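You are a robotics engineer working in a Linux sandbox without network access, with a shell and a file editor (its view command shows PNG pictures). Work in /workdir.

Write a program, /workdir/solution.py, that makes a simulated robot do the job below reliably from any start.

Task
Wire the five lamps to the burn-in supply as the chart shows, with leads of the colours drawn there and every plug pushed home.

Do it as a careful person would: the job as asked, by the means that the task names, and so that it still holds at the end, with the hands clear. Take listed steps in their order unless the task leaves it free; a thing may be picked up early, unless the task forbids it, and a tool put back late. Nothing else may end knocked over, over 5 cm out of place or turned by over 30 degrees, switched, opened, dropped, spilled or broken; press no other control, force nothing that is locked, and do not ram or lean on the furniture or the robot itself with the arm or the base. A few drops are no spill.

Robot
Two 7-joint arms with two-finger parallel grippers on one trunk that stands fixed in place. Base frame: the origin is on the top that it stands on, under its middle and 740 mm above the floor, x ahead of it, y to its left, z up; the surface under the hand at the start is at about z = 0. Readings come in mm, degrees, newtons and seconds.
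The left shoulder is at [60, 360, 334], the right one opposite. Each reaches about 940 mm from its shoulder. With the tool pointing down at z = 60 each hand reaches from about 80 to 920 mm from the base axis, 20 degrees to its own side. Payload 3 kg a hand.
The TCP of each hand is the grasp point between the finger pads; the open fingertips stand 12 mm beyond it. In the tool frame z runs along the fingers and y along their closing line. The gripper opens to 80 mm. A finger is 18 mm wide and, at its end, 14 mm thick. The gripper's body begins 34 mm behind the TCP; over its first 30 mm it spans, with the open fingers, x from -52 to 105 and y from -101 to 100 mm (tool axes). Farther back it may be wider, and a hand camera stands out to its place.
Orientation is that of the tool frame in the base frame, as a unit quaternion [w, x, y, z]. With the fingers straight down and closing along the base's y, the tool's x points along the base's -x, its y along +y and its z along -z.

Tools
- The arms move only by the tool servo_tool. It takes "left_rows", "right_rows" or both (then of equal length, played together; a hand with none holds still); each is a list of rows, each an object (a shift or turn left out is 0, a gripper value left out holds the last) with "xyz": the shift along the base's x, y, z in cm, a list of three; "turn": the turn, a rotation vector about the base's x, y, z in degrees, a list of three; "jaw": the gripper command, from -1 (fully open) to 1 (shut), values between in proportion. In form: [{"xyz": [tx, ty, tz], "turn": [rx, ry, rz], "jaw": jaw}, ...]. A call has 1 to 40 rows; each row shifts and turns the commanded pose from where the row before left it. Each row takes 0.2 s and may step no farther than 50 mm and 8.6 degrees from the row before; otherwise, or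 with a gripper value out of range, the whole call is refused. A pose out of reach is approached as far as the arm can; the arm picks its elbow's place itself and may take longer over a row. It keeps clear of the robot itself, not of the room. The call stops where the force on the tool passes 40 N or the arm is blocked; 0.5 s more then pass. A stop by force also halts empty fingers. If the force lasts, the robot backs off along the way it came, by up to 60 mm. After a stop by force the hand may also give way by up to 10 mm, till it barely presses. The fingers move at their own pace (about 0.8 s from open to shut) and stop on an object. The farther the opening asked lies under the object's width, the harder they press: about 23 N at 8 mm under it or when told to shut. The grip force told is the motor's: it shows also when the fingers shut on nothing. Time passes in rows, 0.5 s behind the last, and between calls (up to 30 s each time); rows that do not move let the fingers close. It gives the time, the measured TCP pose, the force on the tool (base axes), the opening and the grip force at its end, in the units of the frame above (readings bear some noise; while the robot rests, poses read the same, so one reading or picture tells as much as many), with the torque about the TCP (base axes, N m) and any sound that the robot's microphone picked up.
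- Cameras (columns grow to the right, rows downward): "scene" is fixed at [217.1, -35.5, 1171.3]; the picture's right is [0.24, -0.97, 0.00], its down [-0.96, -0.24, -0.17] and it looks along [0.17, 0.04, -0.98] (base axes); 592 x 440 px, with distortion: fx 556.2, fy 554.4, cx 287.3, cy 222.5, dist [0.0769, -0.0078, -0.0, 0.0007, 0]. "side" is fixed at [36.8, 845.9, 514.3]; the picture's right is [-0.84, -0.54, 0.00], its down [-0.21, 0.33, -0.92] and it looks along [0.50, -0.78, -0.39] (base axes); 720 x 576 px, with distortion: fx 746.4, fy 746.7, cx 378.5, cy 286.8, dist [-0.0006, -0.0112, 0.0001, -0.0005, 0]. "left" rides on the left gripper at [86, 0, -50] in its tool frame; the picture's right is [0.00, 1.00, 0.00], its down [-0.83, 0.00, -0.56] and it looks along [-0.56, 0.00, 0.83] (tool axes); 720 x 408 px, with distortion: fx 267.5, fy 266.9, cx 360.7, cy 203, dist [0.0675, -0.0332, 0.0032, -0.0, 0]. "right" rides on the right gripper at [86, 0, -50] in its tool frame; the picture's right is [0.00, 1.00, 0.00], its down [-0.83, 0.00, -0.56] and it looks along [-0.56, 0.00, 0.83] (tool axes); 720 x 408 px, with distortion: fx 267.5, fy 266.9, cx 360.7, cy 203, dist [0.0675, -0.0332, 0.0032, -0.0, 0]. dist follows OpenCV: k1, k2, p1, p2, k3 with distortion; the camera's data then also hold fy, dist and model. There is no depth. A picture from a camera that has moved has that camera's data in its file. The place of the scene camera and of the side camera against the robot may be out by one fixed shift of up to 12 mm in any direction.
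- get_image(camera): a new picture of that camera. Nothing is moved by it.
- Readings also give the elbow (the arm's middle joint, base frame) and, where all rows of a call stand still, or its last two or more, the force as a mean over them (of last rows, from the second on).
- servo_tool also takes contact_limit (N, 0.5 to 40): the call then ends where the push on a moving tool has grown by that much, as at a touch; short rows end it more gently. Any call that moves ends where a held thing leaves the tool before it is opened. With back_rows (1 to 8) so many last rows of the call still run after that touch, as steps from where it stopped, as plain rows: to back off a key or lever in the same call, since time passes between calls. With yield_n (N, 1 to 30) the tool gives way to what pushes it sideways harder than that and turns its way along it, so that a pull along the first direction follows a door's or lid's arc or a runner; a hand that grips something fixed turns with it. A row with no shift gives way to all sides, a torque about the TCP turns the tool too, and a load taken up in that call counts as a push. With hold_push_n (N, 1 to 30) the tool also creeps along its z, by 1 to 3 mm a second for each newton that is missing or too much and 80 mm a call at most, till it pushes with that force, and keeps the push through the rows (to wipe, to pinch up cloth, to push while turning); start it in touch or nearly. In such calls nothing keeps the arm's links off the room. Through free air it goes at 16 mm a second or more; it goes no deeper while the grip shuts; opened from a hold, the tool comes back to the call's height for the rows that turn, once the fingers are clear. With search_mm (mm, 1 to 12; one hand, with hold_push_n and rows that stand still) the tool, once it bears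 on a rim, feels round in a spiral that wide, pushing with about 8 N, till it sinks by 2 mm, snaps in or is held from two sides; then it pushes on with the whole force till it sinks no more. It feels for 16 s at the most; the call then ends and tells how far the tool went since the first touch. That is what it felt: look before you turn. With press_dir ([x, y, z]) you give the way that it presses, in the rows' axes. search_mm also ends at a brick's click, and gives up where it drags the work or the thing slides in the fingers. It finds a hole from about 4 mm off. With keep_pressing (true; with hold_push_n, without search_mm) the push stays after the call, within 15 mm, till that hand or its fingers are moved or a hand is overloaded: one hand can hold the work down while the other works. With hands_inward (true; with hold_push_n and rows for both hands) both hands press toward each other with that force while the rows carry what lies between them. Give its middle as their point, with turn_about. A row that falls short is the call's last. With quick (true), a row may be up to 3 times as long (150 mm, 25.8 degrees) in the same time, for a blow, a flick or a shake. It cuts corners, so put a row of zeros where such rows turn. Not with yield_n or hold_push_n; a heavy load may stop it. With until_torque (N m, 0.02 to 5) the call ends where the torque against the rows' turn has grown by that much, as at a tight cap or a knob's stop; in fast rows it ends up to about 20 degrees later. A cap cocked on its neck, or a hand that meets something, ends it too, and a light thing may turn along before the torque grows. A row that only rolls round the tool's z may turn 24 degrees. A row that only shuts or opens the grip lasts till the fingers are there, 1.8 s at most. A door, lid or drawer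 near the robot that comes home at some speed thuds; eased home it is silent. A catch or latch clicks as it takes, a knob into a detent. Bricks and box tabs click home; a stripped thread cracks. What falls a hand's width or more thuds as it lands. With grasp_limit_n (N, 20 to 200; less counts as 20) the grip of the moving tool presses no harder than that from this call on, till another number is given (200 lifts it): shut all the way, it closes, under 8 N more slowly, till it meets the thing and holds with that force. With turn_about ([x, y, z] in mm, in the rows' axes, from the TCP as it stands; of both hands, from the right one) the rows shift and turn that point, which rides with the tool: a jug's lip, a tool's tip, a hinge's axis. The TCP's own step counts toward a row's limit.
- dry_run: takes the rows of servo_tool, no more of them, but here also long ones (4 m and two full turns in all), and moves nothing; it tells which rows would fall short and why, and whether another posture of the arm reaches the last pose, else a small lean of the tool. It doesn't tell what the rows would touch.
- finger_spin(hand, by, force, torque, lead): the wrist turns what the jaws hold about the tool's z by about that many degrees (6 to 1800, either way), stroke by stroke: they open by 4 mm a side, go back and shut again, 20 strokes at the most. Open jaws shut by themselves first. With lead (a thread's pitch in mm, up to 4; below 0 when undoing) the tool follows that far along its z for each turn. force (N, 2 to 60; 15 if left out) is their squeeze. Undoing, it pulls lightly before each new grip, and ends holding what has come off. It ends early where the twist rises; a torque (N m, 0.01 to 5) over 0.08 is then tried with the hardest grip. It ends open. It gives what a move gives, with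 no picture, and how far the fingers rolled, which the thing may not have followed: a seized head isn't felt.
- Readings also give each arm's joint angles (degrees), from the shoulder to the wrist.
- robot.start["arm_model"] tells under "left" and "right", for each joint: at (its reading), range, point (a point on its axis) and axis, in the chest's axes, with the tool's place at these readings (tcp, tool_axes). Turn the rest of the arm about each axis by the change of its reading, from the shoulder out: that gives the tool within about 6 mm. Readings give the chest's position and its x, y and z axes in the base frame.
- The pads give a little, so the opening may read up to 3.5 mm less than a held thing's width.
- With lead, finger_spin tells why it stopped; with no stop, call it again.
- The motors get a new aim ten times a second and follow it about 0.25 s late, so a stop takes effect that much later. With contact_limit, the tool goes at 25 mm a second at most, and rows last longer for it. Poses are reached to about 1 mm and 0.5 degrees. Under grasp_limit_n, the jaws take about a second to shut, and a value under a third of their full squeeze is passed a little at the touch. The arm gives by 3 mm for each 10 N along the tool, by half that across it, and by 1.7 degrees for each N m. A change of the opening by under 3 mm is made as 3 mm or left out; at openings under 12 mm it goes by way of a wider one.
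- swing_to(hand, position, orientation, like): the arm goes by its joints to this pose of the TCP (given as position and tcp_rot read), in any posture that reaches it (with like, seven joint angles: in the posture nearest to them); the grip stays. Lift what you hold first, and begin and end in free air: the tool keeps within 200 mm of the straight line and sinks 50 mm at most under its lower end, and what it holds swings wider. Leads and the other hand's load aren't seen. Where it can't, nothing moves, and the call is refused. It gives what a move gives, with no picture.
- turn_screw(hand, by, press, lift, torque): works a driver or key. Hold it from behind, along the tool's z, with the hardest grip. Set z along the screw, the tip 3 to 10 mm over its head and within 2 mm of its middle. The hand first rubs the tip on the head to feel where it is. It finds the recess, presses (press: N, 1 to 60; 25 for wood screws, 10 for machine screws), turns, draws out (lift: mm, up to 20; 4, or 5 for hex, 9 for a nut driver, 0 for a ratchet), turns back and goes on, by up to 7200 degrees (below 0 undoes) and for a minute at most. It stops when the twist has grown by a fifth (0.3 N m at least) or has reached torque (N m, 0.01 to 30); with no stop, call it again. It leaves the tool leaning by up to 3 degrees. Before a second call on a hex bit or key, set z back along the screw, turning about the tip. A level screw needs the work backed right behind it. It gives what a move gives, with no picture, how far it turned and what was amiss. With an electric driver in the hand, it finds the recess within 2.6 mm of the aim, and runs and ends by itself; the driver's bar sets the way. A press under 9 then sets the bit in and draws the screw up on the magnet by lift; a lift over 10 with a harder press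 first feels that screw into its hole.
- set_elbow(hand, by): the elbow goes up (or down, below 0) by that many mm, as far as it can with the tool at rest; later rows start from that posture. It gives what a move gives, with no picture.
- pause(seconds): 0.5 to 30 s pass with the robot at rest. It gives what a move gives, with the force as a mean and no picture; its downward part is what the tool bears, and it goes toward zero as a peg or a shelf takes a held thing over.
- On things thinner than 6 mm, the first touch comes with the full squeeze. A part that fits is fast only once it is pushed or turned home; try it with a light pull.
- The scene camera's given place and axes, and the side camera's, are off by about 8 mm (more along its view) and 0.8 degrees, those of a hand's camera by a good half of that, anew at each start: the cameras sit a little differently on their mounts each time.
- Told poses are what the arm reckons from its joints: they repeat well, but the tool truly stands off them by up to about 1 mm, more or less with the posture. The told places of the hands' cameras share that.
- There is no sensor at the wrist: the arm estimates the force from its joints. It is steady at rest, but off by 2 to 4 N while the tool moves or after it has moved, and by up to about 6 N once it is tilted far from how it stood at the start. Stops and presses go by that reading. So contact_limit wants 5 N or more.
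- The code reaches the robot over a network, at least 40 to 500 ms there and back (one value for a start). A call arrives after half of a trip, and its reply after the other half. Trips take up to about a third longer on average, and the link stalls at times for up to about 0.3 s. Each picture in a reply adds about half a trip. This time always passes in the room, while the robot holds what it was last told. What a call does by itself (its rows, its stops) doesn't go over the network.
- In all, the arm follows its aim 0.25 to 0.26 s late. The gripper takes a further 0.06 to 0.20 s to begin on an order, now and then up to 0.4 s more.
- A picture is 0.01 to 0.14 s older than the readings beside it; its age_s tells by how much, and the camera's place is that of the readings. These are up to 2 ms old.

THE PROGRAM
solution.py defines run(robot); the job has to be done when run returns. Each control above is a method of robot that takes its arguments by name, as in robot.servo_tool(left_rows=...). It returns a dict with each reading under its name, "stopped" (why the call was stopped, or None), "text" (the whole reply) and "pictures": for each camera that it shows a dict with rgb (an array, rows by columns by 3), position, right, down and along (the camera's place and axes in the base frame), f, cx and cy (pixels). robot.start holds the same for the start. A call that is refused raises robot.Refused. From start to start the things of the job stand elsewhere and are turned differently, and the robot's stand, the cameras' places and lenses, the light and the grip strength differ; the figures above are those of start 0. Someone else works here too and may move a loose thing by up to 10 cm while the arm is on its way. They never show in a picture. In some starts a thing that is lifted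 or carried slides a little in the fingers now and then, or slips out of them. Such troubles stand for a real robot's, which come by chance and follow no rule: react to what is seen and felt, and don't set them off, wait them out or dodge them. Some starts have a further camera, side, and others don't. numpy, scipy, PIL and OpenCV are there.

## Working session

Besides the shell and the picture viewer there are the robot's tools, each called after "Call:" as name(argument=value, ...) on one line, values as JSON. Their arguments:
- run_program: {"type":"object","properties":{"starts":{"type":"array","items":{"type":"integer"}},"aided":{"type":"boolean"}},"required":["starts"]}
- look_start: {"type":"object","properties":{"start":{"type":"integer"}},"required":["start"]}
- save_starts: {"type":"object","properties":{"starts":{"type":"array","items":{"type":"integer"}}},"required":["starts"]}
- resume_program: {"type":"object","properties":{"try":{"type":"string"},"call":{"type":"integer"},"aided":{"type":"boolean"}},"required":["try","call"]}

Start 0 reads:
clock: 0.0
left_position: [634.8, 252.4, 319.7]
left_tcp_rot: [0.0, 0.0, 1.0, 0.0]
left_contact_force: [0.0, 0.0, 0.0]
left_torque: [0.0, 0.0, 0.0]
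left_gripper_width: 79.9
left_grip_force: 0.1
left_joint angles: [6.5, 7.0, 4.3, 111.6, -0.6, 61.5, 11.0]
left_elbow: [179.0, 340.0, 638.1]
right_position: [635.8, -202.4, 395.5]
right_tcp_rot: [0.0, 0.0, 1.0, 0.001]
right_contact_force: [0.0, 0.0, 0.0]
right_torque: [0.0, 0.0, 0.0]
right_gripper_width: 79.9
right_grip_force: 0.0
right_joint angles: [10.5, 6.5, 5.0, 101.0, -0.5, 72.5, 15.6]
right_elbow: [174.1, -332.0, 638.9]
chest position: [-0.1, 0.0, 333.9]
chest axes: [[1.0, 0.0, 0.0], [0.0, 1.0, 0.0], [0.0, 0.0, 1.0]]
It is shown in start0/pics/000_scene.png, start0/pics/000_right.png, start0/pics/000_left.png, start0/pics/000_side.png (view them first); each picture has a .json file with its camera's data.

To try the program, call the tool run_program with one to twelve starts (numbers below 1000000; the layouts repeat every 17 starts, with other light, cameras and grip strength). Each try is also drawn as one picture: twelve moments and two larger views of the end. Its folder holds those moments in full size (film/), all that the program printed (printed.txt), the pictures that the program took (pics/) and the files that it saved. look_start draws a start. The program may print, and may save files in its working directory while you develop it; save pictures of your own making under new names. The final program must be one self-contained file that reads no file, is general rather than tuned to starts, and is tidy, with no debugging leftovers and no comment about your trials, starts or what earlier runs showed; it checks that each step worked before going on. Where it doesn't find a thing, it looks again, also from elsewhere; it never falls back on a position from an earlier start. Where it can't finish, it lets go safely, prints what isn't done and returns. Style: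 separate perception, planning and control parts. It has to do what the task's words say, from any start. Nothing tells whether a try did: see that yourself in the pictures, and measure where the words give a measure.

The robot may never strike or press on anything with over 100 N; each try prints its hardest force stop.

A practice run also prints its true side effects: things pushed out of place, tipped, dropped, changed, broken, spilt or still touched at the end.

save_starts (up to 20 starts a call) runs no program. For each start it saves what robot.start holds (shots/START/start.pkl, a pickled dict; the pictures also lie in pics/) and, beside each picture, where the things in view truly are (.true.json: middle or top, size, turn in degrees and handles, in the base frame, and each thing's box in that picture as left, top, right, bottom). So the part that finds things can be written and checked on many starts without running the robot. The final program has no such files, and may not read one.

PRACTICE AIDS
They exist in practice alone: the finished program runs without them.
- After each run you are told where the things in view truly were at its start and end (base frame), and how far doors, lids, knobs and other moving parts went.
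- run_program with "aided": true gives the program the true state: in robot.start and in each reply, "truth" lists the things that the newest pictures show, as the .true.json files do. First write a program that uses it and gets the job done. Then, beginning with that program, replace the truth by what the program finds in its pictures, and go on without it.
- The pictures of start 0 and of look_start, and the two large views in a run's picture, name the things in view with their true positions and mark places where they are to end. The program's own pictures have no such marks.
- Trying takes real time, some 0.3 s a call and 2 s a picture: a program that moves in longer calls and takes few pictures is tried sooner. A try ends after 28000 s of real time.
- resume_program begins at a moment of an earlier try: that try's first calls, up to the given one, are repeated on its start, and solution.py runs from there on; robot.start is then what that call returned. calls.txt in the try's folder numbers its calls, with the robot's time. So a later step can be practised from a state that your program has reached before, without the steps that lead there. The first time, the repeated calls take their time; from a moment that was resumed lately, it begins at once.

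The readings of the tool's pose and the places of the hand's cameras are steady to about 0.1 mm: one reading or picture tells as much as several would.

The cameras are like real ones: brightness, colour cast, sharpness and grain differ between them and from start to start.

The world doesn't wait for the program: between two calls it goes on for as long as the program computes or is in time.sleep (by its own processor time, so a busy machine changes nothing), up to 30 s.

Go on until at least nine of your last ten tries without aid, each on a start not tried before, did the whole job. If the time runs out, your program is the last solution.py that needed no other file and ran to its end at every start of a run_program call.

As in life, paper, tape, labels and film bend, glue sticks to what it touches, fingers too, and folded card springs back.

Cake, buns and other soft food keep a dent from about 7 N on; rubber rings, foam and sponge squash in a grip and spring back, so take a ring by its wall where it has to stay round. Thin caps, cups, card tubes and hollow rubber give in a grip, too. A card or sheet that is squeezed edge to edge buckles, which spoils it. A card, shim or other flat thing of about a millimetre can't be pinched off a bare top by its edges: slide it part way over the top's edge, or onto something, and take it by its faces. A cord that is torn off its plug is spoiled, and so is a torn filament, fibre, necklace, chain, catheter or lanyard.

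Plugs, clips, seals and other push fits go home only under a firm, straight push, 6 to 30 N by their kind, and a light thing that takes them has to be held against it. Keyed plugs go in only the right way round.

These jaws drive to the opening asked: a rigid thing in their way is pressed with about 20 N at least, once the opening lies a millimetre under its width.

```bash
cd /workdir; ls -laR . | head -60; nproc; free -g; python3 -c "import cv2, numpy, scipy, PIL; print(cv2.__version__, numpy.__version__, scipy.__version__, PIL.__version__)"; python3 --version
```

```text
.:
total 16
drwxr-xr-x  4 agent agent 4096 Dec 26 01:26 .
drwxr-xr-x 22 root  root  4096 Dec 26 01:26 ..
drwxr-xr-x  2 agent agent 4096 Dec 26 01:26 pics
drwxr-xr-x  3 agent agent 4096 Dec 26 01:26 start0

./pics:
total 8
drwxr-xr-x 2 agent agent 4096 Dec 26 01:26 .
drwxr-xr-x 4 agent agent 4096 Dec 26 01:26 ..

./start0:
total 12
drwxr-xr-x 3 agent agent 4096 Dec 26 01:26 .
drwxr-xr-x 4 agent agent 4096 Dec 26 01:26 ..
drwxr-xr-x 2 agent agent 4096 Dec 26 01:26 pics

./start0/pics:
total 1640
drwxr-xr-x 2 agent agent   4096 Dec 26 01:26 .
drwxr-xr-x 3 agent agent   4096 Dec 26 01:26 ..
-rw-r--r-- 1 agent agent    266 Jan  1  1970 000_left.json
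-rw-r--r-- 1 agent agent 344722 Jan  1  1970 000_left.png
-rw-r--r-- 1 agent agent    268 Jan  1  1970 000_right.json
-rw-r--r-- 1 agent agent 309982 Jan  1  1970 000_right.png
-rw-r--r-- 1 agent agent    271 Jan  1  1970 000_scene.json
-rw-r--r-- 1 agent agent 418397 Jan  1  1970 000_scene.png
-rw-r--r-- 1 agent agent    274 Jan  1  1970 000_side.json
-rw-r--r-- 1 agent agent 570643 Jan  1  1970 000_side.png
2
               total        used        free      shared  buff/cache   available
Mem:               3           0           3           0           0           3
Swap:              0           0           0
4.12.0 2.3.5 1.16.1 12.3.0
Python 3.13.15
```

View /workdir/start0/pics/000_scene.png

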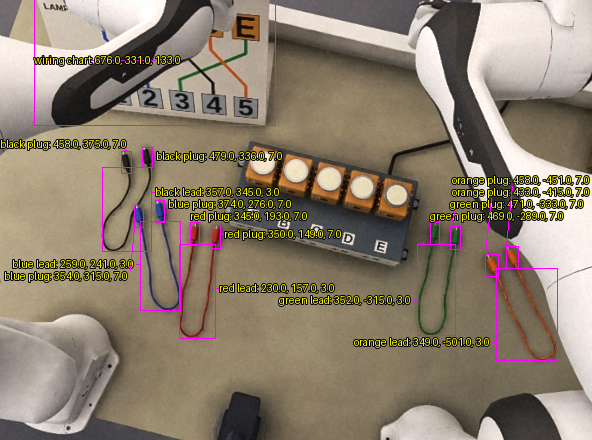

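View /workdir/start0/pics/000_right.png

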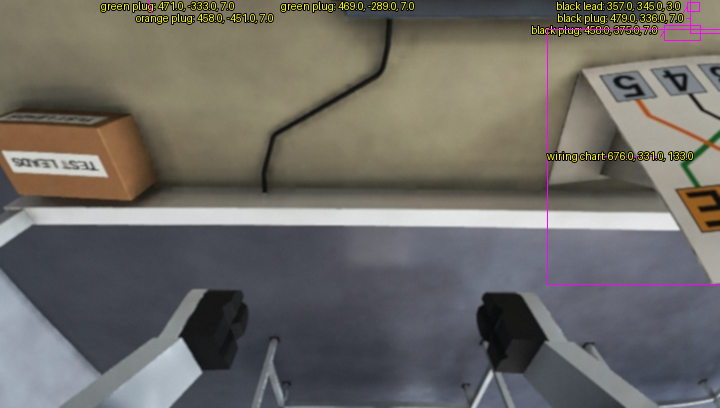

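View /workdir/start0/pics/000_left.png

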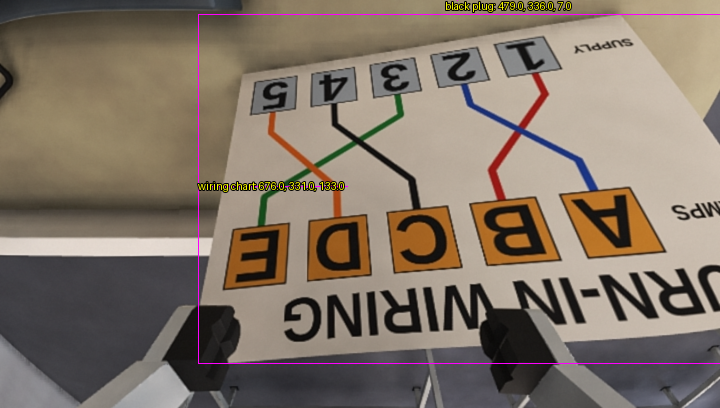

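View /workdir/start0/pics/000_side.png

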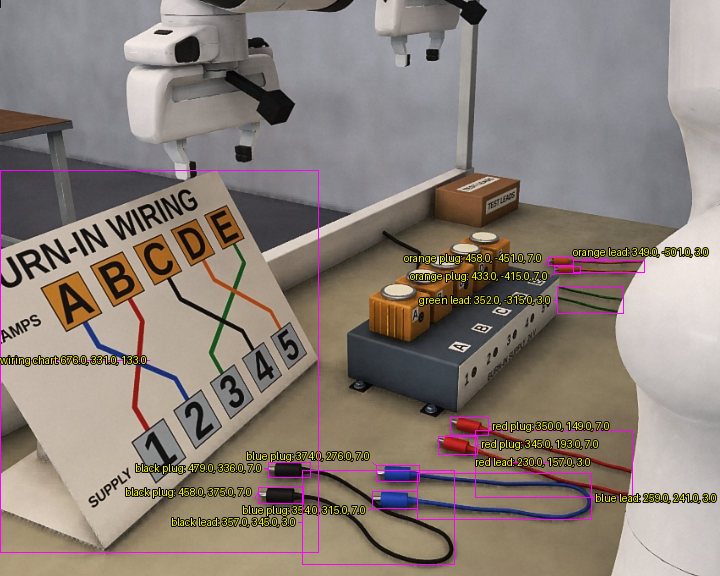

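Call:
save_starts(starts=[0,1,2,3,4,5,6,7,8,9,10,11,12,13,14,15,16])

```text
shots/0: start.pkl, pics/000_scene.true.json, pics/000_right.true.json, pics/000_left.true.json, pics/000_side.true.json
shots/1: start.pkl, pics/000_scene.true.json, pics/000_right.true.json, pics/000_left.true.json, pics/000_side.true.json
shots/2: start.pkl, pics/000_scene.true.json, pics/000_right.true.json, pics/000_left.true.json, pics/000_side.true.json
shots/3: start.pkl, pics/000_scene.true.json, pics/000_right.true.json, pics/000_left.true.json, pics/000_side.true.json
shots/4: start.pkl, pics/000_scene.true.json, pics/000_right.true.json, pics/000_left.true.json, pics/000_side.true.json
shots/5: start.pkl, pics/000_scene.true.json, pics/000_right.true.json, pics/000_left.true.json, pics/000_side.true.json
shots/6: start.pkl, pics/000_scene.true.json, pics/000_right.true.json, pics/000_left.true.json, pics/000_side.true.json
shots/7: start.pkl, pics/000_scene.true.json, pics/000_right.true.json, pics/000_left.true.json, pics/000_side.true.json
shots/8: start.pkl, pics/000_scene.true.json, pics/000_right.true.json, pics/000_left.true.json, pics/000_side.true.json
shots/9: start.pkl, pics/000_scene.true.json, pics/000_right.true.json, pics/000_left.true.json, pics/000_side.true.json
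shots/10: start.pkl, pics/000_scene.true.json, pics/000_right.true.json, pics/000_left.true.json, pics/000_side.true.json
shots/11: start.pkl, pics/000_scene.true.json, pics/000_right.true.json, pics/000_left.true.json, pics/000_side.true.json
shots/12: start.pkl, pics/000_scene.true.json, pics/000_right.true.json, pics/000_left.true.json, pics/000_side.true.json
shots/13: start.pkl, pics/000_scene.true.json, pics/000_right.true.json, pics/000_left.true.json, pics/000_side.true.json
shots/14: start.pkl, pics/000_scene.true.json, pics/000_right.true.json, pics/000_left.true.json, pics/000_side.true.json
shots/15: start.pkl, pics/000_scene.true.json, pics/000_right.true.json, pics/000_left.true.json, pics/000_side.true.json
shots/16: start.pkl, pics/000_scene.true.json, pics/000_right.true.json, pics/000_left.true.json, pics/000_side.true.json
```

```bash
cd /workdir; cat start0/pics/*.json; ls -R shots | head -40
```

```text
{"position": [548.1, 252.2, 370.3], "right": [-0.0, 1.0, 0.0008], "down": [0.8283, -0.0004, 0.5602], "along": [0.5602, 0.0006, -0.8283], "f": 267.5, "cx": 360.7, "cy": 203.0, "fy": 266.9, "dist": [0.0675, -0.0332, 0.0032, -0.0, 0], "model": "radial", "age_s": 0.023}{"position": [549.6, -202.5, 445.8], "right": [0.0007, 1.0, 0.0027], "down": [0.8275, -0.0021, 0.5616], "along": [0.5616, 0.0018, -0.8275], "f": 267.5, "cx": 360.7, "cy": 203.0, "fy": 266.9, "dist": [0.0675, -0.0332, 0.0032, -0.0, 0], "model": "radial", "age_s": 0.05}{"position": [217.1, -35.5, 1171.3], "right": [0.2434, -0.9699, 0.0], "down": [-0.9551, -0.2396, -0.1742], "along": [0.169, 0.0424, -0.9847], "f": 556.2, "cx": 287.3, "cy": 222.5, "fy": 554.4, "dist": [0.0769, -0.0078, -0.0, 0.0007, 0], "model": "radial", "age_s": 0.046}{"position": [36.8, 845.9, 514.3], "right": [-0.8416, -0.5401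, 0.0], "down": [-0.2104, 0.3279, -0.921], "along": [0.4974, -0.7751, -0.3896], "f": 746.4, "cx": 378.5, "cy": 286.8, "fy": 746.7, "dist": [-0.0006, -0.0112, 0.0001, -0.0005, 0], "model": "radial", "age_s": 0.049}shots:
0
1
10
11
12
13
14
15
16
2
3
4
5
6
7
8
9

shots/0:
pics
start.pkl

shots/0/pics:
000_left.json
000_left.png
000_left.true.json
000_right.json
000_right.png
000_right.true.json
000_scene.json
000_scene.png
000_scene.true.json
000_side.json
000_side.png
000_side.true.json

shots/1:
pics
start.pkl
```

```bash
cd /workdir; for f in shots/0/pics/*.true.json; do echo $f; cat $f; echo; done; python3 -c "
import pickle,numpy as np
s=pickle.load(open('shots/0/start.pkl','rb'))
def show(d,ind=0):
    for k,v in d.items():
        if isinstance(v,dict): print(' '*ind,k); show(v,ind+2)
        elif isinstance(v,np.ndarray): print(' '*ind,k,v.shape)
        else: print(' '*ind,k,v)
show(s)
"
```

```text
shots/0/pics/000_left.true.json
{"time_s": 0.0, "things": [{"name": "red lead", "centre": [230.0, 157.0, 3.0], "corners": [[329.0, 147.0, 7.0], [323.0, 190.0, 7.0], [146.0, 161.0, 2.0], [149.0, 132.0, 2.0]], "top_z": 7.0}, {"name": "red plug", "centre": [345.0, 193.0, 7.0], "size": [14.0, 14.0, 48.0], "yaw": -83.0, "tilt": 90, "foot_top_z": [0.0, 14.0]}, {"name": "red plug", "centre": [350.0, 149.0, 7.0], "size": [14.0, 14.0, 48.0], "yaw": -83.0, "tilt": 90, "foot_top_z": [0.0, 14.0]}, {"name": "blue lead", "centre": [259.0, 241.0, 3.0], "corners": [[355.0, 266.0, 7.0], [335.0, 305.0, 7.0], [182.0, 215.0, 2.0], [196.0, 188.0, 2.0]], "top_z": 7.0}, {"name": "blue plug", "centre": [354.0, 315.0, 7.0], "size": [14.0, 14.0, 48.0], "yaw": -62.0, "tilt": 90, "foot_top_z": [0.0, 14.0]}, {"name": "blue plug", "centre": [374.0, 276.0, 7.0], "size": [14.0, 14.0, 48.0], "yaw":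 -62.0, "tilt": 90, "foot_top_z": [0.0, 14.0]}, {"name": "green lead", "centre": [352.0, -315.0, 3.0], "corners": [[449.0, -333.0, 7.0], [447.0, -290.0, 7.0], [270.0, -304.0, 2.0], [272.0, -336.0, 2.0]], "top_z": 7.0}, {"name": "green plug", "centre": [469.0, -289.0, 7.0], "size": [14.0, 14.0, 48.0], "yaw": -88.0, "tilt": 90, "foot_top_z": [0.0, 14.0]}, {"name": "green plug", "centre": [471.0, -333.0, 7.0], "size": [14.0, 14.0, 48.0], "yaw": -88.0, "tilt": 90, "foot_top_z": [0.0, 14.0]}, {"name": "black lead", "centre": [357.0, 345.0, 3.0], "corners": [[439.0, 364.0, 7.0], [278.0, 366.0, 2.0], [274.0, 340.0, 2.0], [460.0, 326.0, 7.0]], "top_z": 7.0}, {"name": "black plug", "centre": [458.0, 375.0, 7.0], "size": [14.0, 14.0, 48.0], "yaw": -61.0, "tilt": 90, "foot_top_z": [0.0, 14.0]}, {"name": "black plug", "centre": [479.0, 336.0, 7.0], "size": [14.0, 14.0, 48.0], "yaw": -61.0, "tilt": 90, "foot_top_z": [0.0, 14.0], "box": [445, -86, 469, -51]}, {"name": "orange lead", "centre": [349.0, -501.0, 3.0], "corners": [[440.0, -464.0, 7.0], [415.0, -428.0, 7.0], [273.0, -533.0, 2.0], [294.0, -564.0, 2.0]], "top_z": 7.0}, {"name": "orange plug", "centre": [433.0, -415.0, 7.0], "size": [14.0, 14.0, 48.0], "yaw": -55.0, "tilt": 90, "foot_top_z": [0.0, 14.0]}, {"name": "orange plug", "centre": [458.0, -451.0, 7.0], "size": [14.0, 14.0, 48.0], "yaw": -55.0, "tilt": 90, "foot_top_z": [0.0, 14.0]}, {"name": "wiring chart", "centre": [676.0, 331.0, 133.0], "size": [420.0, 193.0, 265.0], "yaw": -82.0, "tilt": 0, "foot_top_z": [0.0, 265.0], "box": [198, 14, 751, 363]}]}
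shots/0/pics/000_right.true.json
{"time_s": 0.0, "things": [{"name": "red lead", "centre": [230.0, 157.0, 3.0], "corners": [[329.0, 147.0, 7.0], [323.0, 190.0, 7.0], [146.0, 161.0, 2.0], [149.0, 132.0, 2.0]], "top_z": 7.0}, {"name": "red plug", "centre": [345.0, 193.0, 7.0], "size": [14.0, 14.0, 48.0], "yaw": -83.0, "tilt": 90, "foot_top_z": [0.0, 14.0]}, {"name": "red plug", "centre": [350.0, 149.0, 7.0], "size": [14.0, 14.0, 48.0], "yaw": -83.0, "tilt": 90, "foot_top_z": [0.0, 14.0]}, {"name": "blue lead", "centre": [259.0, 241.0, 3.0], "corners": [[355.0, 266.0, 7.0], [335.0, 305.0, 7.0], [182.0, 215.0, 2.0], [196.0, 188.0, 2.0]], "top_z": 7.0}, {"name": "blue plug", "centre": [354.0, 315.0, 7.0], "size": [14.0, 14.0, 48.0], "yaw": -62.0, "tilt": 90, "foot_top_z": [0.0, 14.0]}, {"name": "blue plug", "centre": [374.0, 276.0, 7.0], "size": [14.0, 14.0, 48.0], "yaw": -62.0, "tilt": 90, "foot_top_z": [0.0, 14.0]}, {"name": "green lead", "centre": [352.0, -315.0, 3.0], "corners": [[449.0, -333.0, 7.0], [447.0, -290.0, 7.0], [270.0, -304.0, 2.0], [272.0, -336.0, 2.0]], "top_z": 7.0}, {"name": "green plug", "centre": [469.0, -289.0, 7.0], "size": [14.0, 14.0, 48.0], "yaw": -88.0, "tilt": 90, "foot_top_z": [0.0, 14.0], "box": [281, -86, 298, -41]}, {"name": "green plug", "centre": [471.0, -333.0, 7.0], "size": [14.0, 14.0, 48.0], "yaw": -88.0, "tilt": 90, "foot_top_z": [0.0, 14.0], "box": [241, -86, 261, -40]}, {"name": "black lead", "centre": [357.0, 345.0, 3.0], "corners": [[439.0, 364.0, 7.0], [278.0, 366.0, 2.0], [274.0, 340.0, 2.0], [460.0, 326.0, 7.0]], "top_z": 7.0, "box": [687, 2, 699, 11]}, {"name": "black plug", "centre": [458.0, 375.0, 7.0], "size": [14.0, 14.0, 48.0], "yaw": -61.0, "tilt": 90, "foot_top_z": [0.0, 14.0], "box": [664, 25, 700, 40]}, {"name": "black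 plug", "centre": [479.0, 336.0, 7.0], "size": [14.0, 14.0, 48.0], "yaw": -61.0, "tilt": 90, "foot_top_z": [0.0, 14.0], "box": [690, -9, 729, 33]}, {"name": "orange lead", "centre": [349.0, -501.0, 3.0], "corners": [[440.0, -464.0, 7.0], [415.0, -428.0, 7.0], [273.0, -533.0, 2.0], [294.0, -564.0, 2.0]], "top_z": 7.0}, {"name": "orange plug", "centre": [433.0, -415.0, 7.0], "size": [14.0, 14.0, 48.0], "yaw": -55.0, "tilt": 90, "foot_top_z": [0.0, 14.0]}, {"name": "orange plug", "centre": [458.0, -451.0, 7.0], "size": [14.0, 14.0, 48.0], "yaw": -55.0, "tilt": 90, "foot_top_z": [0.0, 14.0], "box": [136, -82, 166, -56]}, {"name": "wiring chart", "centre": [676.0, 331.0, 133.0], "size": [420.0, 193.0, 265.0], "yaw": -82.0, "tilt": 0, "foot_top_z": [0.0, 265.0], "box": [547, 29, 771, 284]}]}
shots/0/pics/000_scene.true.json
{"time_s": 0.0, "things": [{"name": "red lead", "centre": [230.0, 157.0, 3.0], "corners": [[329.0, 147.0, 7.0], [323.0, 190.0, 7.0], [146.0, 161.0, 2.0], [149.0, 132.0, 2.0]], "top_z": 7.0, "box": [179, 244, 215, 338]}, {"name": "red plug", "centre": [345.0, 193.0, 7.0], "size": [14.0, 14.0, 48.0], "yaw": -83.0, "tilt": 90, "foot_top_z": [0.0, 14.0], "box": [190, 222, 199, 245]}, {"name": "red plug", "centre": [350.0, 149.0, 7.0], "size": [14.0, 14.0, 48.0], "yaw": -83.0, "tilt": 90, "foot_top_z": [0.0, 14.0], "box": [211, 225, 220, 248]}, {"name": "blue lead", "centre": [259.0, 241.0, 3.0], "corners": [[355.0, 266.0, 7.0], [335.0, 305.0, 7.0], [182.0, 215.0, 2.0], [196.0, 188.0, 2.0]], "top_z": 7.0, "box": [140, 221, 180, 310]}, {"name": "blue plug", "centre": [354.0, 315.0, 7.0], "size": [14.0, 14.0, 48.0], "yaw": -62.0, "tilt": 90, "foot_top_z": [0.0, 14.0], "box": [134, 205, 143, 227]}, {"name": "blue plug", "centre": [374.0, 276.0, 7.0], "size": [14.0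, 14.0, 48.0], "yaw": -62.0, "tilt": 90, "foot_top_z": [0.0, 14.0], "box": [155, 200, 164, 222]}, {"name": "green lead", "centre": [352.0, -315.0, 3.0], "corners": [[449.0, -333.0, 7.0], [447.0, -290.0, 7.0], [270.0, -304.0, 2.0], [272.0, -336.0, 2.0]], "top_z": 7.0, "box": [417, 244, 455, 335]}, {"name": "green plug", "centre": [469.0, -289.0, 7.0], "size": [14.0, 14.0, 48.0], "yaw": -88.0, "tilt": 90, "foot_top_z": [0.0, 14.0], "box": [430, 222, 439, 244]}, {"name": "green plug", "centre": [471.0, -333.0, 7.0], "size": [14.0, 14.0, 48.0], "yaw": -88.0, "tilt": 90, "foot_top_z": [0.0, 14.0], "box": [450, 226, 460, 249]}, {"name": "black lead", "centre": [357.0, 345.0, 3.0], "corners": [[439.0, 364.0, 7.0], [278.0, 366.0, 2.0], [274.0, 340.0, 2.0], [460.0, 326.0, 7.0]], "top_z": 7.0, "box": [102, 167, 151, 251]}, {"name": "black plug", "centre": [458.0, 375.0, 7.0], "size": [14.0, 14.0, 48.0], "yaw": -61.0, "tilt": 90, "foot_top_z": [0.0, 14.0], "box": [121, 151, 131, 173]}, {"name": "black plug", "centre": [479.0, 336.0, 7.0], "size": [14.0, 14.0, 48.0], "yaw": -61.0, "tilt": 90, "foot_top_z": [0.0, 14.0], "box": [142, 147, 152, 167]}, {"name": "orange lead", "centre": [349.0, -501.0, 3.0], "corners": [[440.0, -464.0, 7.0], [415.0, -428.0, 7.0], [273.0, -533.0, 2.0], [294.0, -564.0, 2.0]], "top_z": 7.0, "box": [496, 268, 557, 360]}, {"name": "orange plug", "centre": [433.0, -415.0, 7.0], "size": [14.0, 14.0, 48.0], "yaw": -55.0, "tilt": 90, "foot_top_z": [0.0, 14.0], "box": [485, 254, 498, 276]}, {"name": "orange plug", "centre": [458.0, -451.0, 7.0], "size": [14.0, 14.0, 48.0], "yaw": -55.0, "tilt": 90, "foot_top_z": [0.0, 14.0], "box": [506, 246, 518, 268]}, {"name": "wiring chart", "centre": [676.0, 331.0, 133.0], "size": [420.0, 193.0, 265.0], "yaw": -82.0, "tilt":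 0, "foot_top_z": [0.0, 265.0], "box": [34, -7, 275, 125]}]}
shots/0/pics/000_side.true.json
{"time_s": 0.0, "things": [{"name": "red lead", "centre": [230.0, 157.0, 3.0], "corners": [[329.0, 147.0, 7.0], [323.0, 190.0, 7.0], [146.0, 161.0, 2.0], [149.0, 132.0, 2.0]], "top_z": 7.0, "box": [475, 430, 632, 497]}, {"name": "red plug", "centre": [345.0, 193.0, 7.0], "size": [14.0, 14.0, 48.0], "yaw": -83.0, "tilt": 90, "foot_top_z": [0.0, 14.0], "box": [438, 436, 477, 454]}, {"name": "red plug", "centre": [350.0, 149.0, 7.0], "size": [14.0, 14.0, 48.0], "yaw": -83.0, "tilt": 90, "foot_top_z": [0.0, 14.0], "box": [450, 417, 488, 435]}, {"name": "blue lead", "centre": [259.0, 241.0, 3.0], "corners": [[355.0, 266.0, 7.0], [335.0, 305.0, 7.0], [182.0, 215.0, 2.0], [196.0, 188.0, 2.0]], "top_z": 7.0, "box": [417, 473, 591, 519]}, {"name": "blue plug", "centre": [354.0, 315.0, 7.0], "size": [14.0, 14.0, 48.0], "yaw": -62.0, "tilt": 90, "foot_top_z": [0.0, 14.0], "box": [372, 491, 417, 508]}, {"name": "blue plug", "centre": [374.0, 276.0, 7.0], "size": [14.0, 14.0, 48.0], "yaw": -62.0, "tilt": 90, "foot_top_z": [0.0, 14.0], "box": [376, 465, 419, 481]}, {"name": "green lead", "centre": [352.0, -315.0, 3.0], "corners": [[449.0, -333.0, 7.0], [447.0, -290.0, 7.0], [270.0, -304.0, 2.0], [272.0, -336.0, 2.0]], "top_z": 7.0, "box": [557, 286, 623, 313]}, {"name": "green plug", "centre": [469.0, -289.0, 7.0], "size": [14.0, 14.0, 48.0], "yaw": -88.0, "tilt": 90, "foot_top_z": [0.0, 14.0]}, {"name": "green plug", "centre": [471.0, -333.0, 7.0], "size": [14.0, 14.0, 48.0], "yaw": -88.0, "tilt": 90, "foot_top_z": [0.0, 14.0]}, {"name": "black lead", "centre": [357.0, 345.0, 3.0], "corners": [[439.0, 364.0, 7.0], [278.0, 366.0, 2.0], [274.0, 340.0, 2.0], [460.0, 326.0, 7.0]], "top_z": 7.0, "box":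 [302, 470, 454, 564]}, {"name": "black plug", "centre": [458.0, 375.0, 7.0], "size": [14.0, 14.0, 48.0], "yaw": -61.0, "tilt": 90, "foot_top_z": [0.0, 14.0], "box": [258, 487, 303, 503]}, {"name": "black plug", "centre": [479.0, 336.0, 7.0], "size": [14.0, 14.0, 48.0], "yaw": -61.0, "tilt": 90, "foot_top_z": [0.0, 14.0], "box": [268, 462, 310, 477]}, {"name": "orange lead", "centre": [349.0, -501.0, 3.0], "corners": [[440.0, -464.0, 7.0], [415.0, -428.0, 7.0], [273.0, -533.0, 2.0], [294.0, -564.0, 2.0]], "top_z": 7.0, "box": [573, 260, 644, 272]}, {"name": "orange plug", "centre": [433.0, -415.0, 7.0], "size": [14.0, 14.0, 48.0], "yaw": -55.0, "tilt": 90, "foot_top_z": [0.0, 14.0], "box": [554, 266, 580, 273]}, {"name": "orange plug", "centre": [458.0, -451.0, 7.0], "size": [14.0, 14.0, 48.0], "yaw": -55.0, "tilt": 90, "foot_top_z": [0.0, 14.0], "box": [548, 257, 573, 265]}, {"name": "wiring chart", "centre": [676.0, 331.0, 133.0], "size": [420.0, 193.0, 265.0], "yaw": -82.0, "tilt": 0, "foot_top_z": [0.0, 265.0], "box": [0, 170, 318, 552]}]}
 stopped None
 text clock: 0.0
left_position: [634.8, 252.4, 319.7]
left_tcp_rot: [0.0, 0.0, 1.0, 0.0]
left_contact_force: [0.0, 0.0, 0.0]
left_torque: [0.0, 0.0, 0.0]
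left_gripper_width: 79.9
left_grip_force: 0.1
left_joint angles: [6.5, 7.0, 4.3, 111.6, -0.6, 61.5, 11.0]
left_elbow: [179.0, 340.0, 638.1]
right_position: [635.8, -202.4, 395.5]
right_tcp_rot: [0.0, 0.0, 1.0, 0.001]
right_contact_force: [0.0, 0.0, 0.0]
right_torque: [0.0, 0.0, 0.0]
right_gripper_width: 79.9
right_grip_force: 0.0
right_joint angles: [10.5, 6.5, 5.0, 101.0, -0.5, 72.5, 15.6]
right_elbow: [174.1, -332.0, 638.9]
chest position: [-0.1, 0.0, 333.9]
chest axes: [[1.0, 0.0, 0.0], [0.0, 1.0, 0.0], [0.0, 0.0, 1.0]]
 clock 0.0
 left_position [634.8, 252.4, 319.7]
 left_tcp_rot [0.0, 0.0, 1.0, 0.0]
 left_contact_force [0.0, 0.0, 0.0]
 left_torque [0.0, 0.0, 0.0]
 left_gripper_width 79.9
 left_grip_force 0.1
 left_joint angles [6.5, 7.0, 4.3, 111.6, -0.6, 61.5, 11.0]
 left_elbow [179.0, 340.0, 638.1]
 right_position [635.8, -202.4, 395.5]
 right_tcp_rot [0.0, 0.0, 1.0, 0.001]
 right_contact_force [0.0, 0.0, 0.0]
 right_torque [0.0, 0.0, 0.0]
 right_gripper_width 79.9
 right_grip_force 0.0
 right_joint angles [10.5, 6.5, 5.0, 101.0, -0.5, 72.5, 15.6]
 right_elbow [174.1, -332.0, 638.9]
 chest position [-0.1, 0.0, 333.9]
 chest axes [[1.0, 0.0, 0.0], [0.0, 1.0, 0.0], [0.0, 0.0, 1.0]]
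 pictures
   scene
     position (3,)
     right (3,)
     down (3,)
     along (3,)
     f 556.2
     cx 287.3
     cy 222.5
     fy 554.4
     dist (5,)
     model radial
     age_s 0.046
     rgb (440, 592, 3)
   right
     position (3,)
     right (3,)
     down (3,)
     along (3,)
     f 267.5
     cx 360.7
     cy 203.0
     fy 266.9
     dist (5,)
     model radial
     age_s 0.05
     rgb (408, 720, 3)
   left
     position (3,)
     right (3,)
     down (3,)
     along (3,)
     f 267.5
     cx 360.7
     cy 203.0
     fy 266.9
     dist (5,)
     model radial
     age_s 0.023
     rgb (408, 720, 3)
   side
     position (3,)
     right (3,)
     down (3,)
     along (3,)
     f 746.4
     cx 378.5
     cy 286.8
     fy 746.7
     dist (5,)
     model radial
     age_s 0.049
     rgb (576, 720, 3)
 arm_model
   left
     at [6.47, 6.98, 4.28, 111.57, -0.59, 61.52, 11.04]
     range [[-164.0, 164.0], [-99.0, 99.0], [-164.0, 164.0], [6.0, 174.0], [-164.0, 164.0], [-33.0, 179.0], [-209.0, 119.0]]
     point [[60.0, 360.0, 0.0], [60.0, 360.0, 0.0], [98.1, 355.7, 313.7], [178.6, 340.4, 303.7], [548.6, 269.3, 192.8], [548.6, 269.3, 192.8], [634.9, 252.5, 85.7]]
     axis [[0.0, 0.0, -1.0], [0.1127, 0.9936, 0.0], [-0.1207, 0.0137, -0.9926], [0.186, 0.9825, -0.0091], [-0.8624, 0.1677, 0.4776], [0.1909, 0.9816, 0.0], [0.0007, -0.0002, 1.0]]
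     slides [False, False, False, False, False, False, False]
     tcp [634.8, 252.5, -14.3]
     tool_axes [[-1.0, -0.0007, 0.0007], [-0.0007, 1.0, 0.0002], [-0.0007, 0.0002, -1.0]]
   right
     at [10.5, 6.48, 5.02, 100.96, -0.48, 72.5, 15.64]
     range [[-164.0, 164.0], [-99.0, 99.0], [-164.0, 164.0], [6.0, 174.0], [-164.0, 164.0], [-33.0, 179.0], [-209.0, 119.0]]
     point [[60.0, -360.0, 0.0], [60.0, -360.0, 0.0], [95.1, -353.5, 314.0], [174.1, -331.5, 304.7], [550.8, -226.8, 268.5], [550.8, -226.8, 268.5], [635.7, -202.8, 161.6]]
     axis [[0.0, 0.0, 1.0], [-0.1822, 0.9833, 0.0], [0.111, 0.0206, 0.9936], [-0.267, 0.9636, 0.0099], [0.9187, 0.2576, -0.2994], [-0.2694, 0.963, 0.0018], [0.0008, 0.0021, -1.0]]
     slides [False, False, False, False, False, False, False]
     tcp [635.8, -202.6, 61.6]
     tool_axes [[-1.0, 0.0002, -0.0008], [0.0002, 1.0, 0.0021], [0.0008, 0.0021, -1.0]]
```

```bash
cd /workdir; mkdir -p v; python3 -c "
import pickle,numpy as np,cv2
ims=[]
for i in range(17):
    s=pickle.load(open(f'shots/{i}/start.pkl','rb'))
    p=s['pictures']
    print(i,{k:(v['rgb'].shape[:2],round(v['f']),np.round(v['position']).tolist()) for k,v in p.items()}, s['left_position'],s['right_position'],s['chest position'])
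    im=cv2.resize(p['scene']['rgb'],(600,450)).copy()
    cv2.putText(im,str(i),(10,440),0,1,(255,255,0),2)
    ims.append(im)
ims.append(ims[0]*0)
for k in range(3):
    a=ims[k*6:k*6+6]
    cv2.imwrite(f'v/m{k}.png',np.vstack([np.hstack(a[:3]),np.hstack(a[3:])])[...,::-1])
"
```

```text
0 {'scene': ((440, 592), 556, [217.0, -36.0, 1171.0]), 'right': ((408, 720), 268, [550.0, -202.0, 446.0]), 'left': ((408, 720), 268, [548.0, 252.0, 370.0]), 'side': ((576, 720), 746, [37.0, 846.0, 514.0])} [634.8, 252.4, 319.7] [635.8, -202.4, 395.5] [-0.1, 0.0, 333.9]
1 {'scene': ((440, 592), 576, [168.0, -49.0, 1117.0]), 'right': ((408, 720), 268, [467.0, -275.0, 401.0]), 'left': ((408, 720), 268, [468.0, 276.0, 409.0]), 'side': ((576, 720), 644, [44.0, 831.0, 488.0])} [553.8, 277.1, 358.3] [553.1, -275.3, 350.8] [-0.1, 0.0, 334.1]
2 {'scene': ((440, 592), 494, [128.0, -786.0, 784.0]), 'right': ((408, 720), 268, [478.0, -268.0, 444.0]), 'left': ((408, 720), 268, [511.0, 240.0, 348.0]), 'side': ((576, 720), 778, [174.0, 962.0, 452.0])} [597.8, 239.7, 296.8] [563.8, -268.5, 393.3] [-0.0, -0.0, 334.0]
3 {'scene': ((440, 592), 590, [-0.0, -23.0, 1095.0]), 'right': ((408, 720), 268, [464.0, -168.0, 351.0]), 'left': ((408, 720), 268, [431.0, 189.0, 345.0]), 'side': ((576, 720), 804, [82.0, -869.0, 388.0])} [516.8, 189.5, 294.7] [550.1, -168.4, 301.0] [0.1, 0.0, 333.8]
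4 {'scene': ((440, 592), 460, [168.0, 746.0, 800.0]), 'right': ((408, 720), 268, [474.0, -160.0, 383.0]), 'left': ((408, 720), 268, [427.0, 202.0, 407.0]), 'side': ((576, 720), 689, [161.0, -878.0, 464.0])} [513.8, 203.0, 355.8] [560.4, -160.6, 333.1] [0.0, 0.1, 334.0]
5 {'scene': ((440, 592), 562, [28.0, -14.0, 1106.0]), 'right': ((408, 720), 268, [417.0, -244.0, 387.0]), 'left': ((408, 720), 268, [392.0, 269.0, 443.0]), 'side': ((576, 720), 674, [318.0, -877.0, 523.0])} [478.0, 270.0, 392.0] [503.4, -243.7, 336.9] [0.1, 0.1, 333.9]
6 {'scene': ((440, 592), 593, [-233.0, 1451.0, 1046.0]), 'right': ((408, 720), 268, [534.0, -182.0, 391.0]), 'left': ((408, 720), 268, [421.0, 188.0, 428.0]), 'side': ((576, 720), 764, [82.0, 919.0, 581.0])} [507.3, 187.2, 378.0] [619.6, -182.1, 340.4] [0.2, 0.1, 334.0]
7 {'scene': ((440, 592), 591, [-44.0, 781.0, 706.0]), 'right': ((408, 720), 268, [414.0, -146.0, 382.0]), 'left': ((408, 720), 268, [370.0, 260.0, 376.0]), 'side': ((576, 720), 804, [-67.0, 1600.0, 818.0])} [455.1, 260.8, 325.6] [500.1, -146.3, 331.9] [-0.0, -0.1, 333.8]
8 {'scene': ((440, 592), 398, [150.0, -754.0, 800.0]), 'right': ((408, 720), 268, [459.0, -249.0, 345.0]), 'left': ((408, 720), 268, [542.0, 301.0, 422.0]), 'side': ((576, 720), 651, [132.0, 936.0, 556.0])} [628.7, 300.9, 371.8] [545.3, -249.7, 294.8] [0.1, 0.0, 334.1]
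9 {'scene': ((440, 592), 593, [62.0, -1224.0, 840.0]), 'right': ((408, 720), 268, [387.0, -345.0, 446.0]), 'left': ((408, 720), 268, [467.0, 84.0, 409.0]), 'side': ((576, 720), 666, [164.0, 784.0, 594.0])} [553.1, 83.0, 359.0] [473.0, -344.7, 395.7] [-0.1, -0.0, 334.0]
10 {'scene': ((440, 592), 585, [174.0, 30.0, 1154.0]), 'right': ((408, 720), 268, [458.0, -197.0, 354.0]), 'left': ((408, 720), 268, [483.0, 227.0, 384.0]), 'side': ((576, 720), 679, [175.0, 916.0, 563.0])} [568.5, 226.2, 333.2] [543.8, -196.7, 304.3] [-0.1, 0.1, 333.8]
11 {'scene': ((440, 592), 523, [73.0, -753.0, 689.0]), 'right': ((408, 720), 268, [450.0, -207.0, 374.0]), 'left': ((408, 720), 268, [489.0, 237.0, 432.0]), 'side': ((576, 720), 804, [20.0, 899.0, 361.0])} [574.5, 236.8, 381.8] [535.9, -206.5, 323.5] [0.0, 0.1, 334.0]
12 {'scene': ((440, 592), 449, [38.0, 787.0, 683.0]), 'right': ((408, 720), 268, [556.0, -206.0, 438.0]), 'left': ((408, 720), 268, [469.0, 324.0, 348.0]), 'side': ((576, 720), 726, [9.0, -877.0, 358.0])} [555.7, 323.6, 297.0] [642.2, -206.2, 387.6] [0.0, 0.1, 334.0]
13 {'scene': ((440, 592), 524, [161.0, 49.0, 1188.0]), 'right': ((408, 720), 268, [538.0, -156.0, 386.0]), 'left': ((408, 720), 268, [390.0, 314.0, 375.0]), 'side': ((576, 720), 737, [44.0, 1019.0, 491.0])} [477.2, 315.3, 324.3] [624.4, -155.4, 335.9] [-0.0, 0.2, 334.0]
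14 {'scene': ((440, 592), 541, [-43.0, 825.0, 723.0]), 'right': ((408, 720), 268, [570.0, -195.0, 373.0]), 'left': ((408, 720), 268, [475.0, 278.0, 350.0]), 'side': ((576, 720), 804, [101.0, -1173.0, 625.0])} [561.9, 277.7, 299.2] [655.6, -195.4, 322.7] [0.1, -0.1, 334.1]
15 {'scene': ((440, 592), 476, [138.0, -840.0, 648.0]), 'right': ((408, 720), 268, [400.0, -327.0, 438.0]), 'left': ((408, 720), 268, [584.0, 117.0, 389.0]), 'side': ((576, 720), 722, [178.0, 879.0, 361.0])} [670.0, 116.0, 338.7] [485.8, -327.3, 387.3] [-0.2, 0.1, 334.2]
16 {'scene': ((440, 592), 593, [114.0, -930.0, 869.0]), 'right': ((408, 720), 268, [463.0, -60.0, 407.0]), 'left': ((408, 720), 268, [428.0, 458.0, 356.0]), 'side': ((576, 720), 782, [-17.0, 1021.0, 454.0])} [513.5, 458.2, 305.8] [549.4, -60.7, 356.8] [-0.1, -0.1, 334.2]
```

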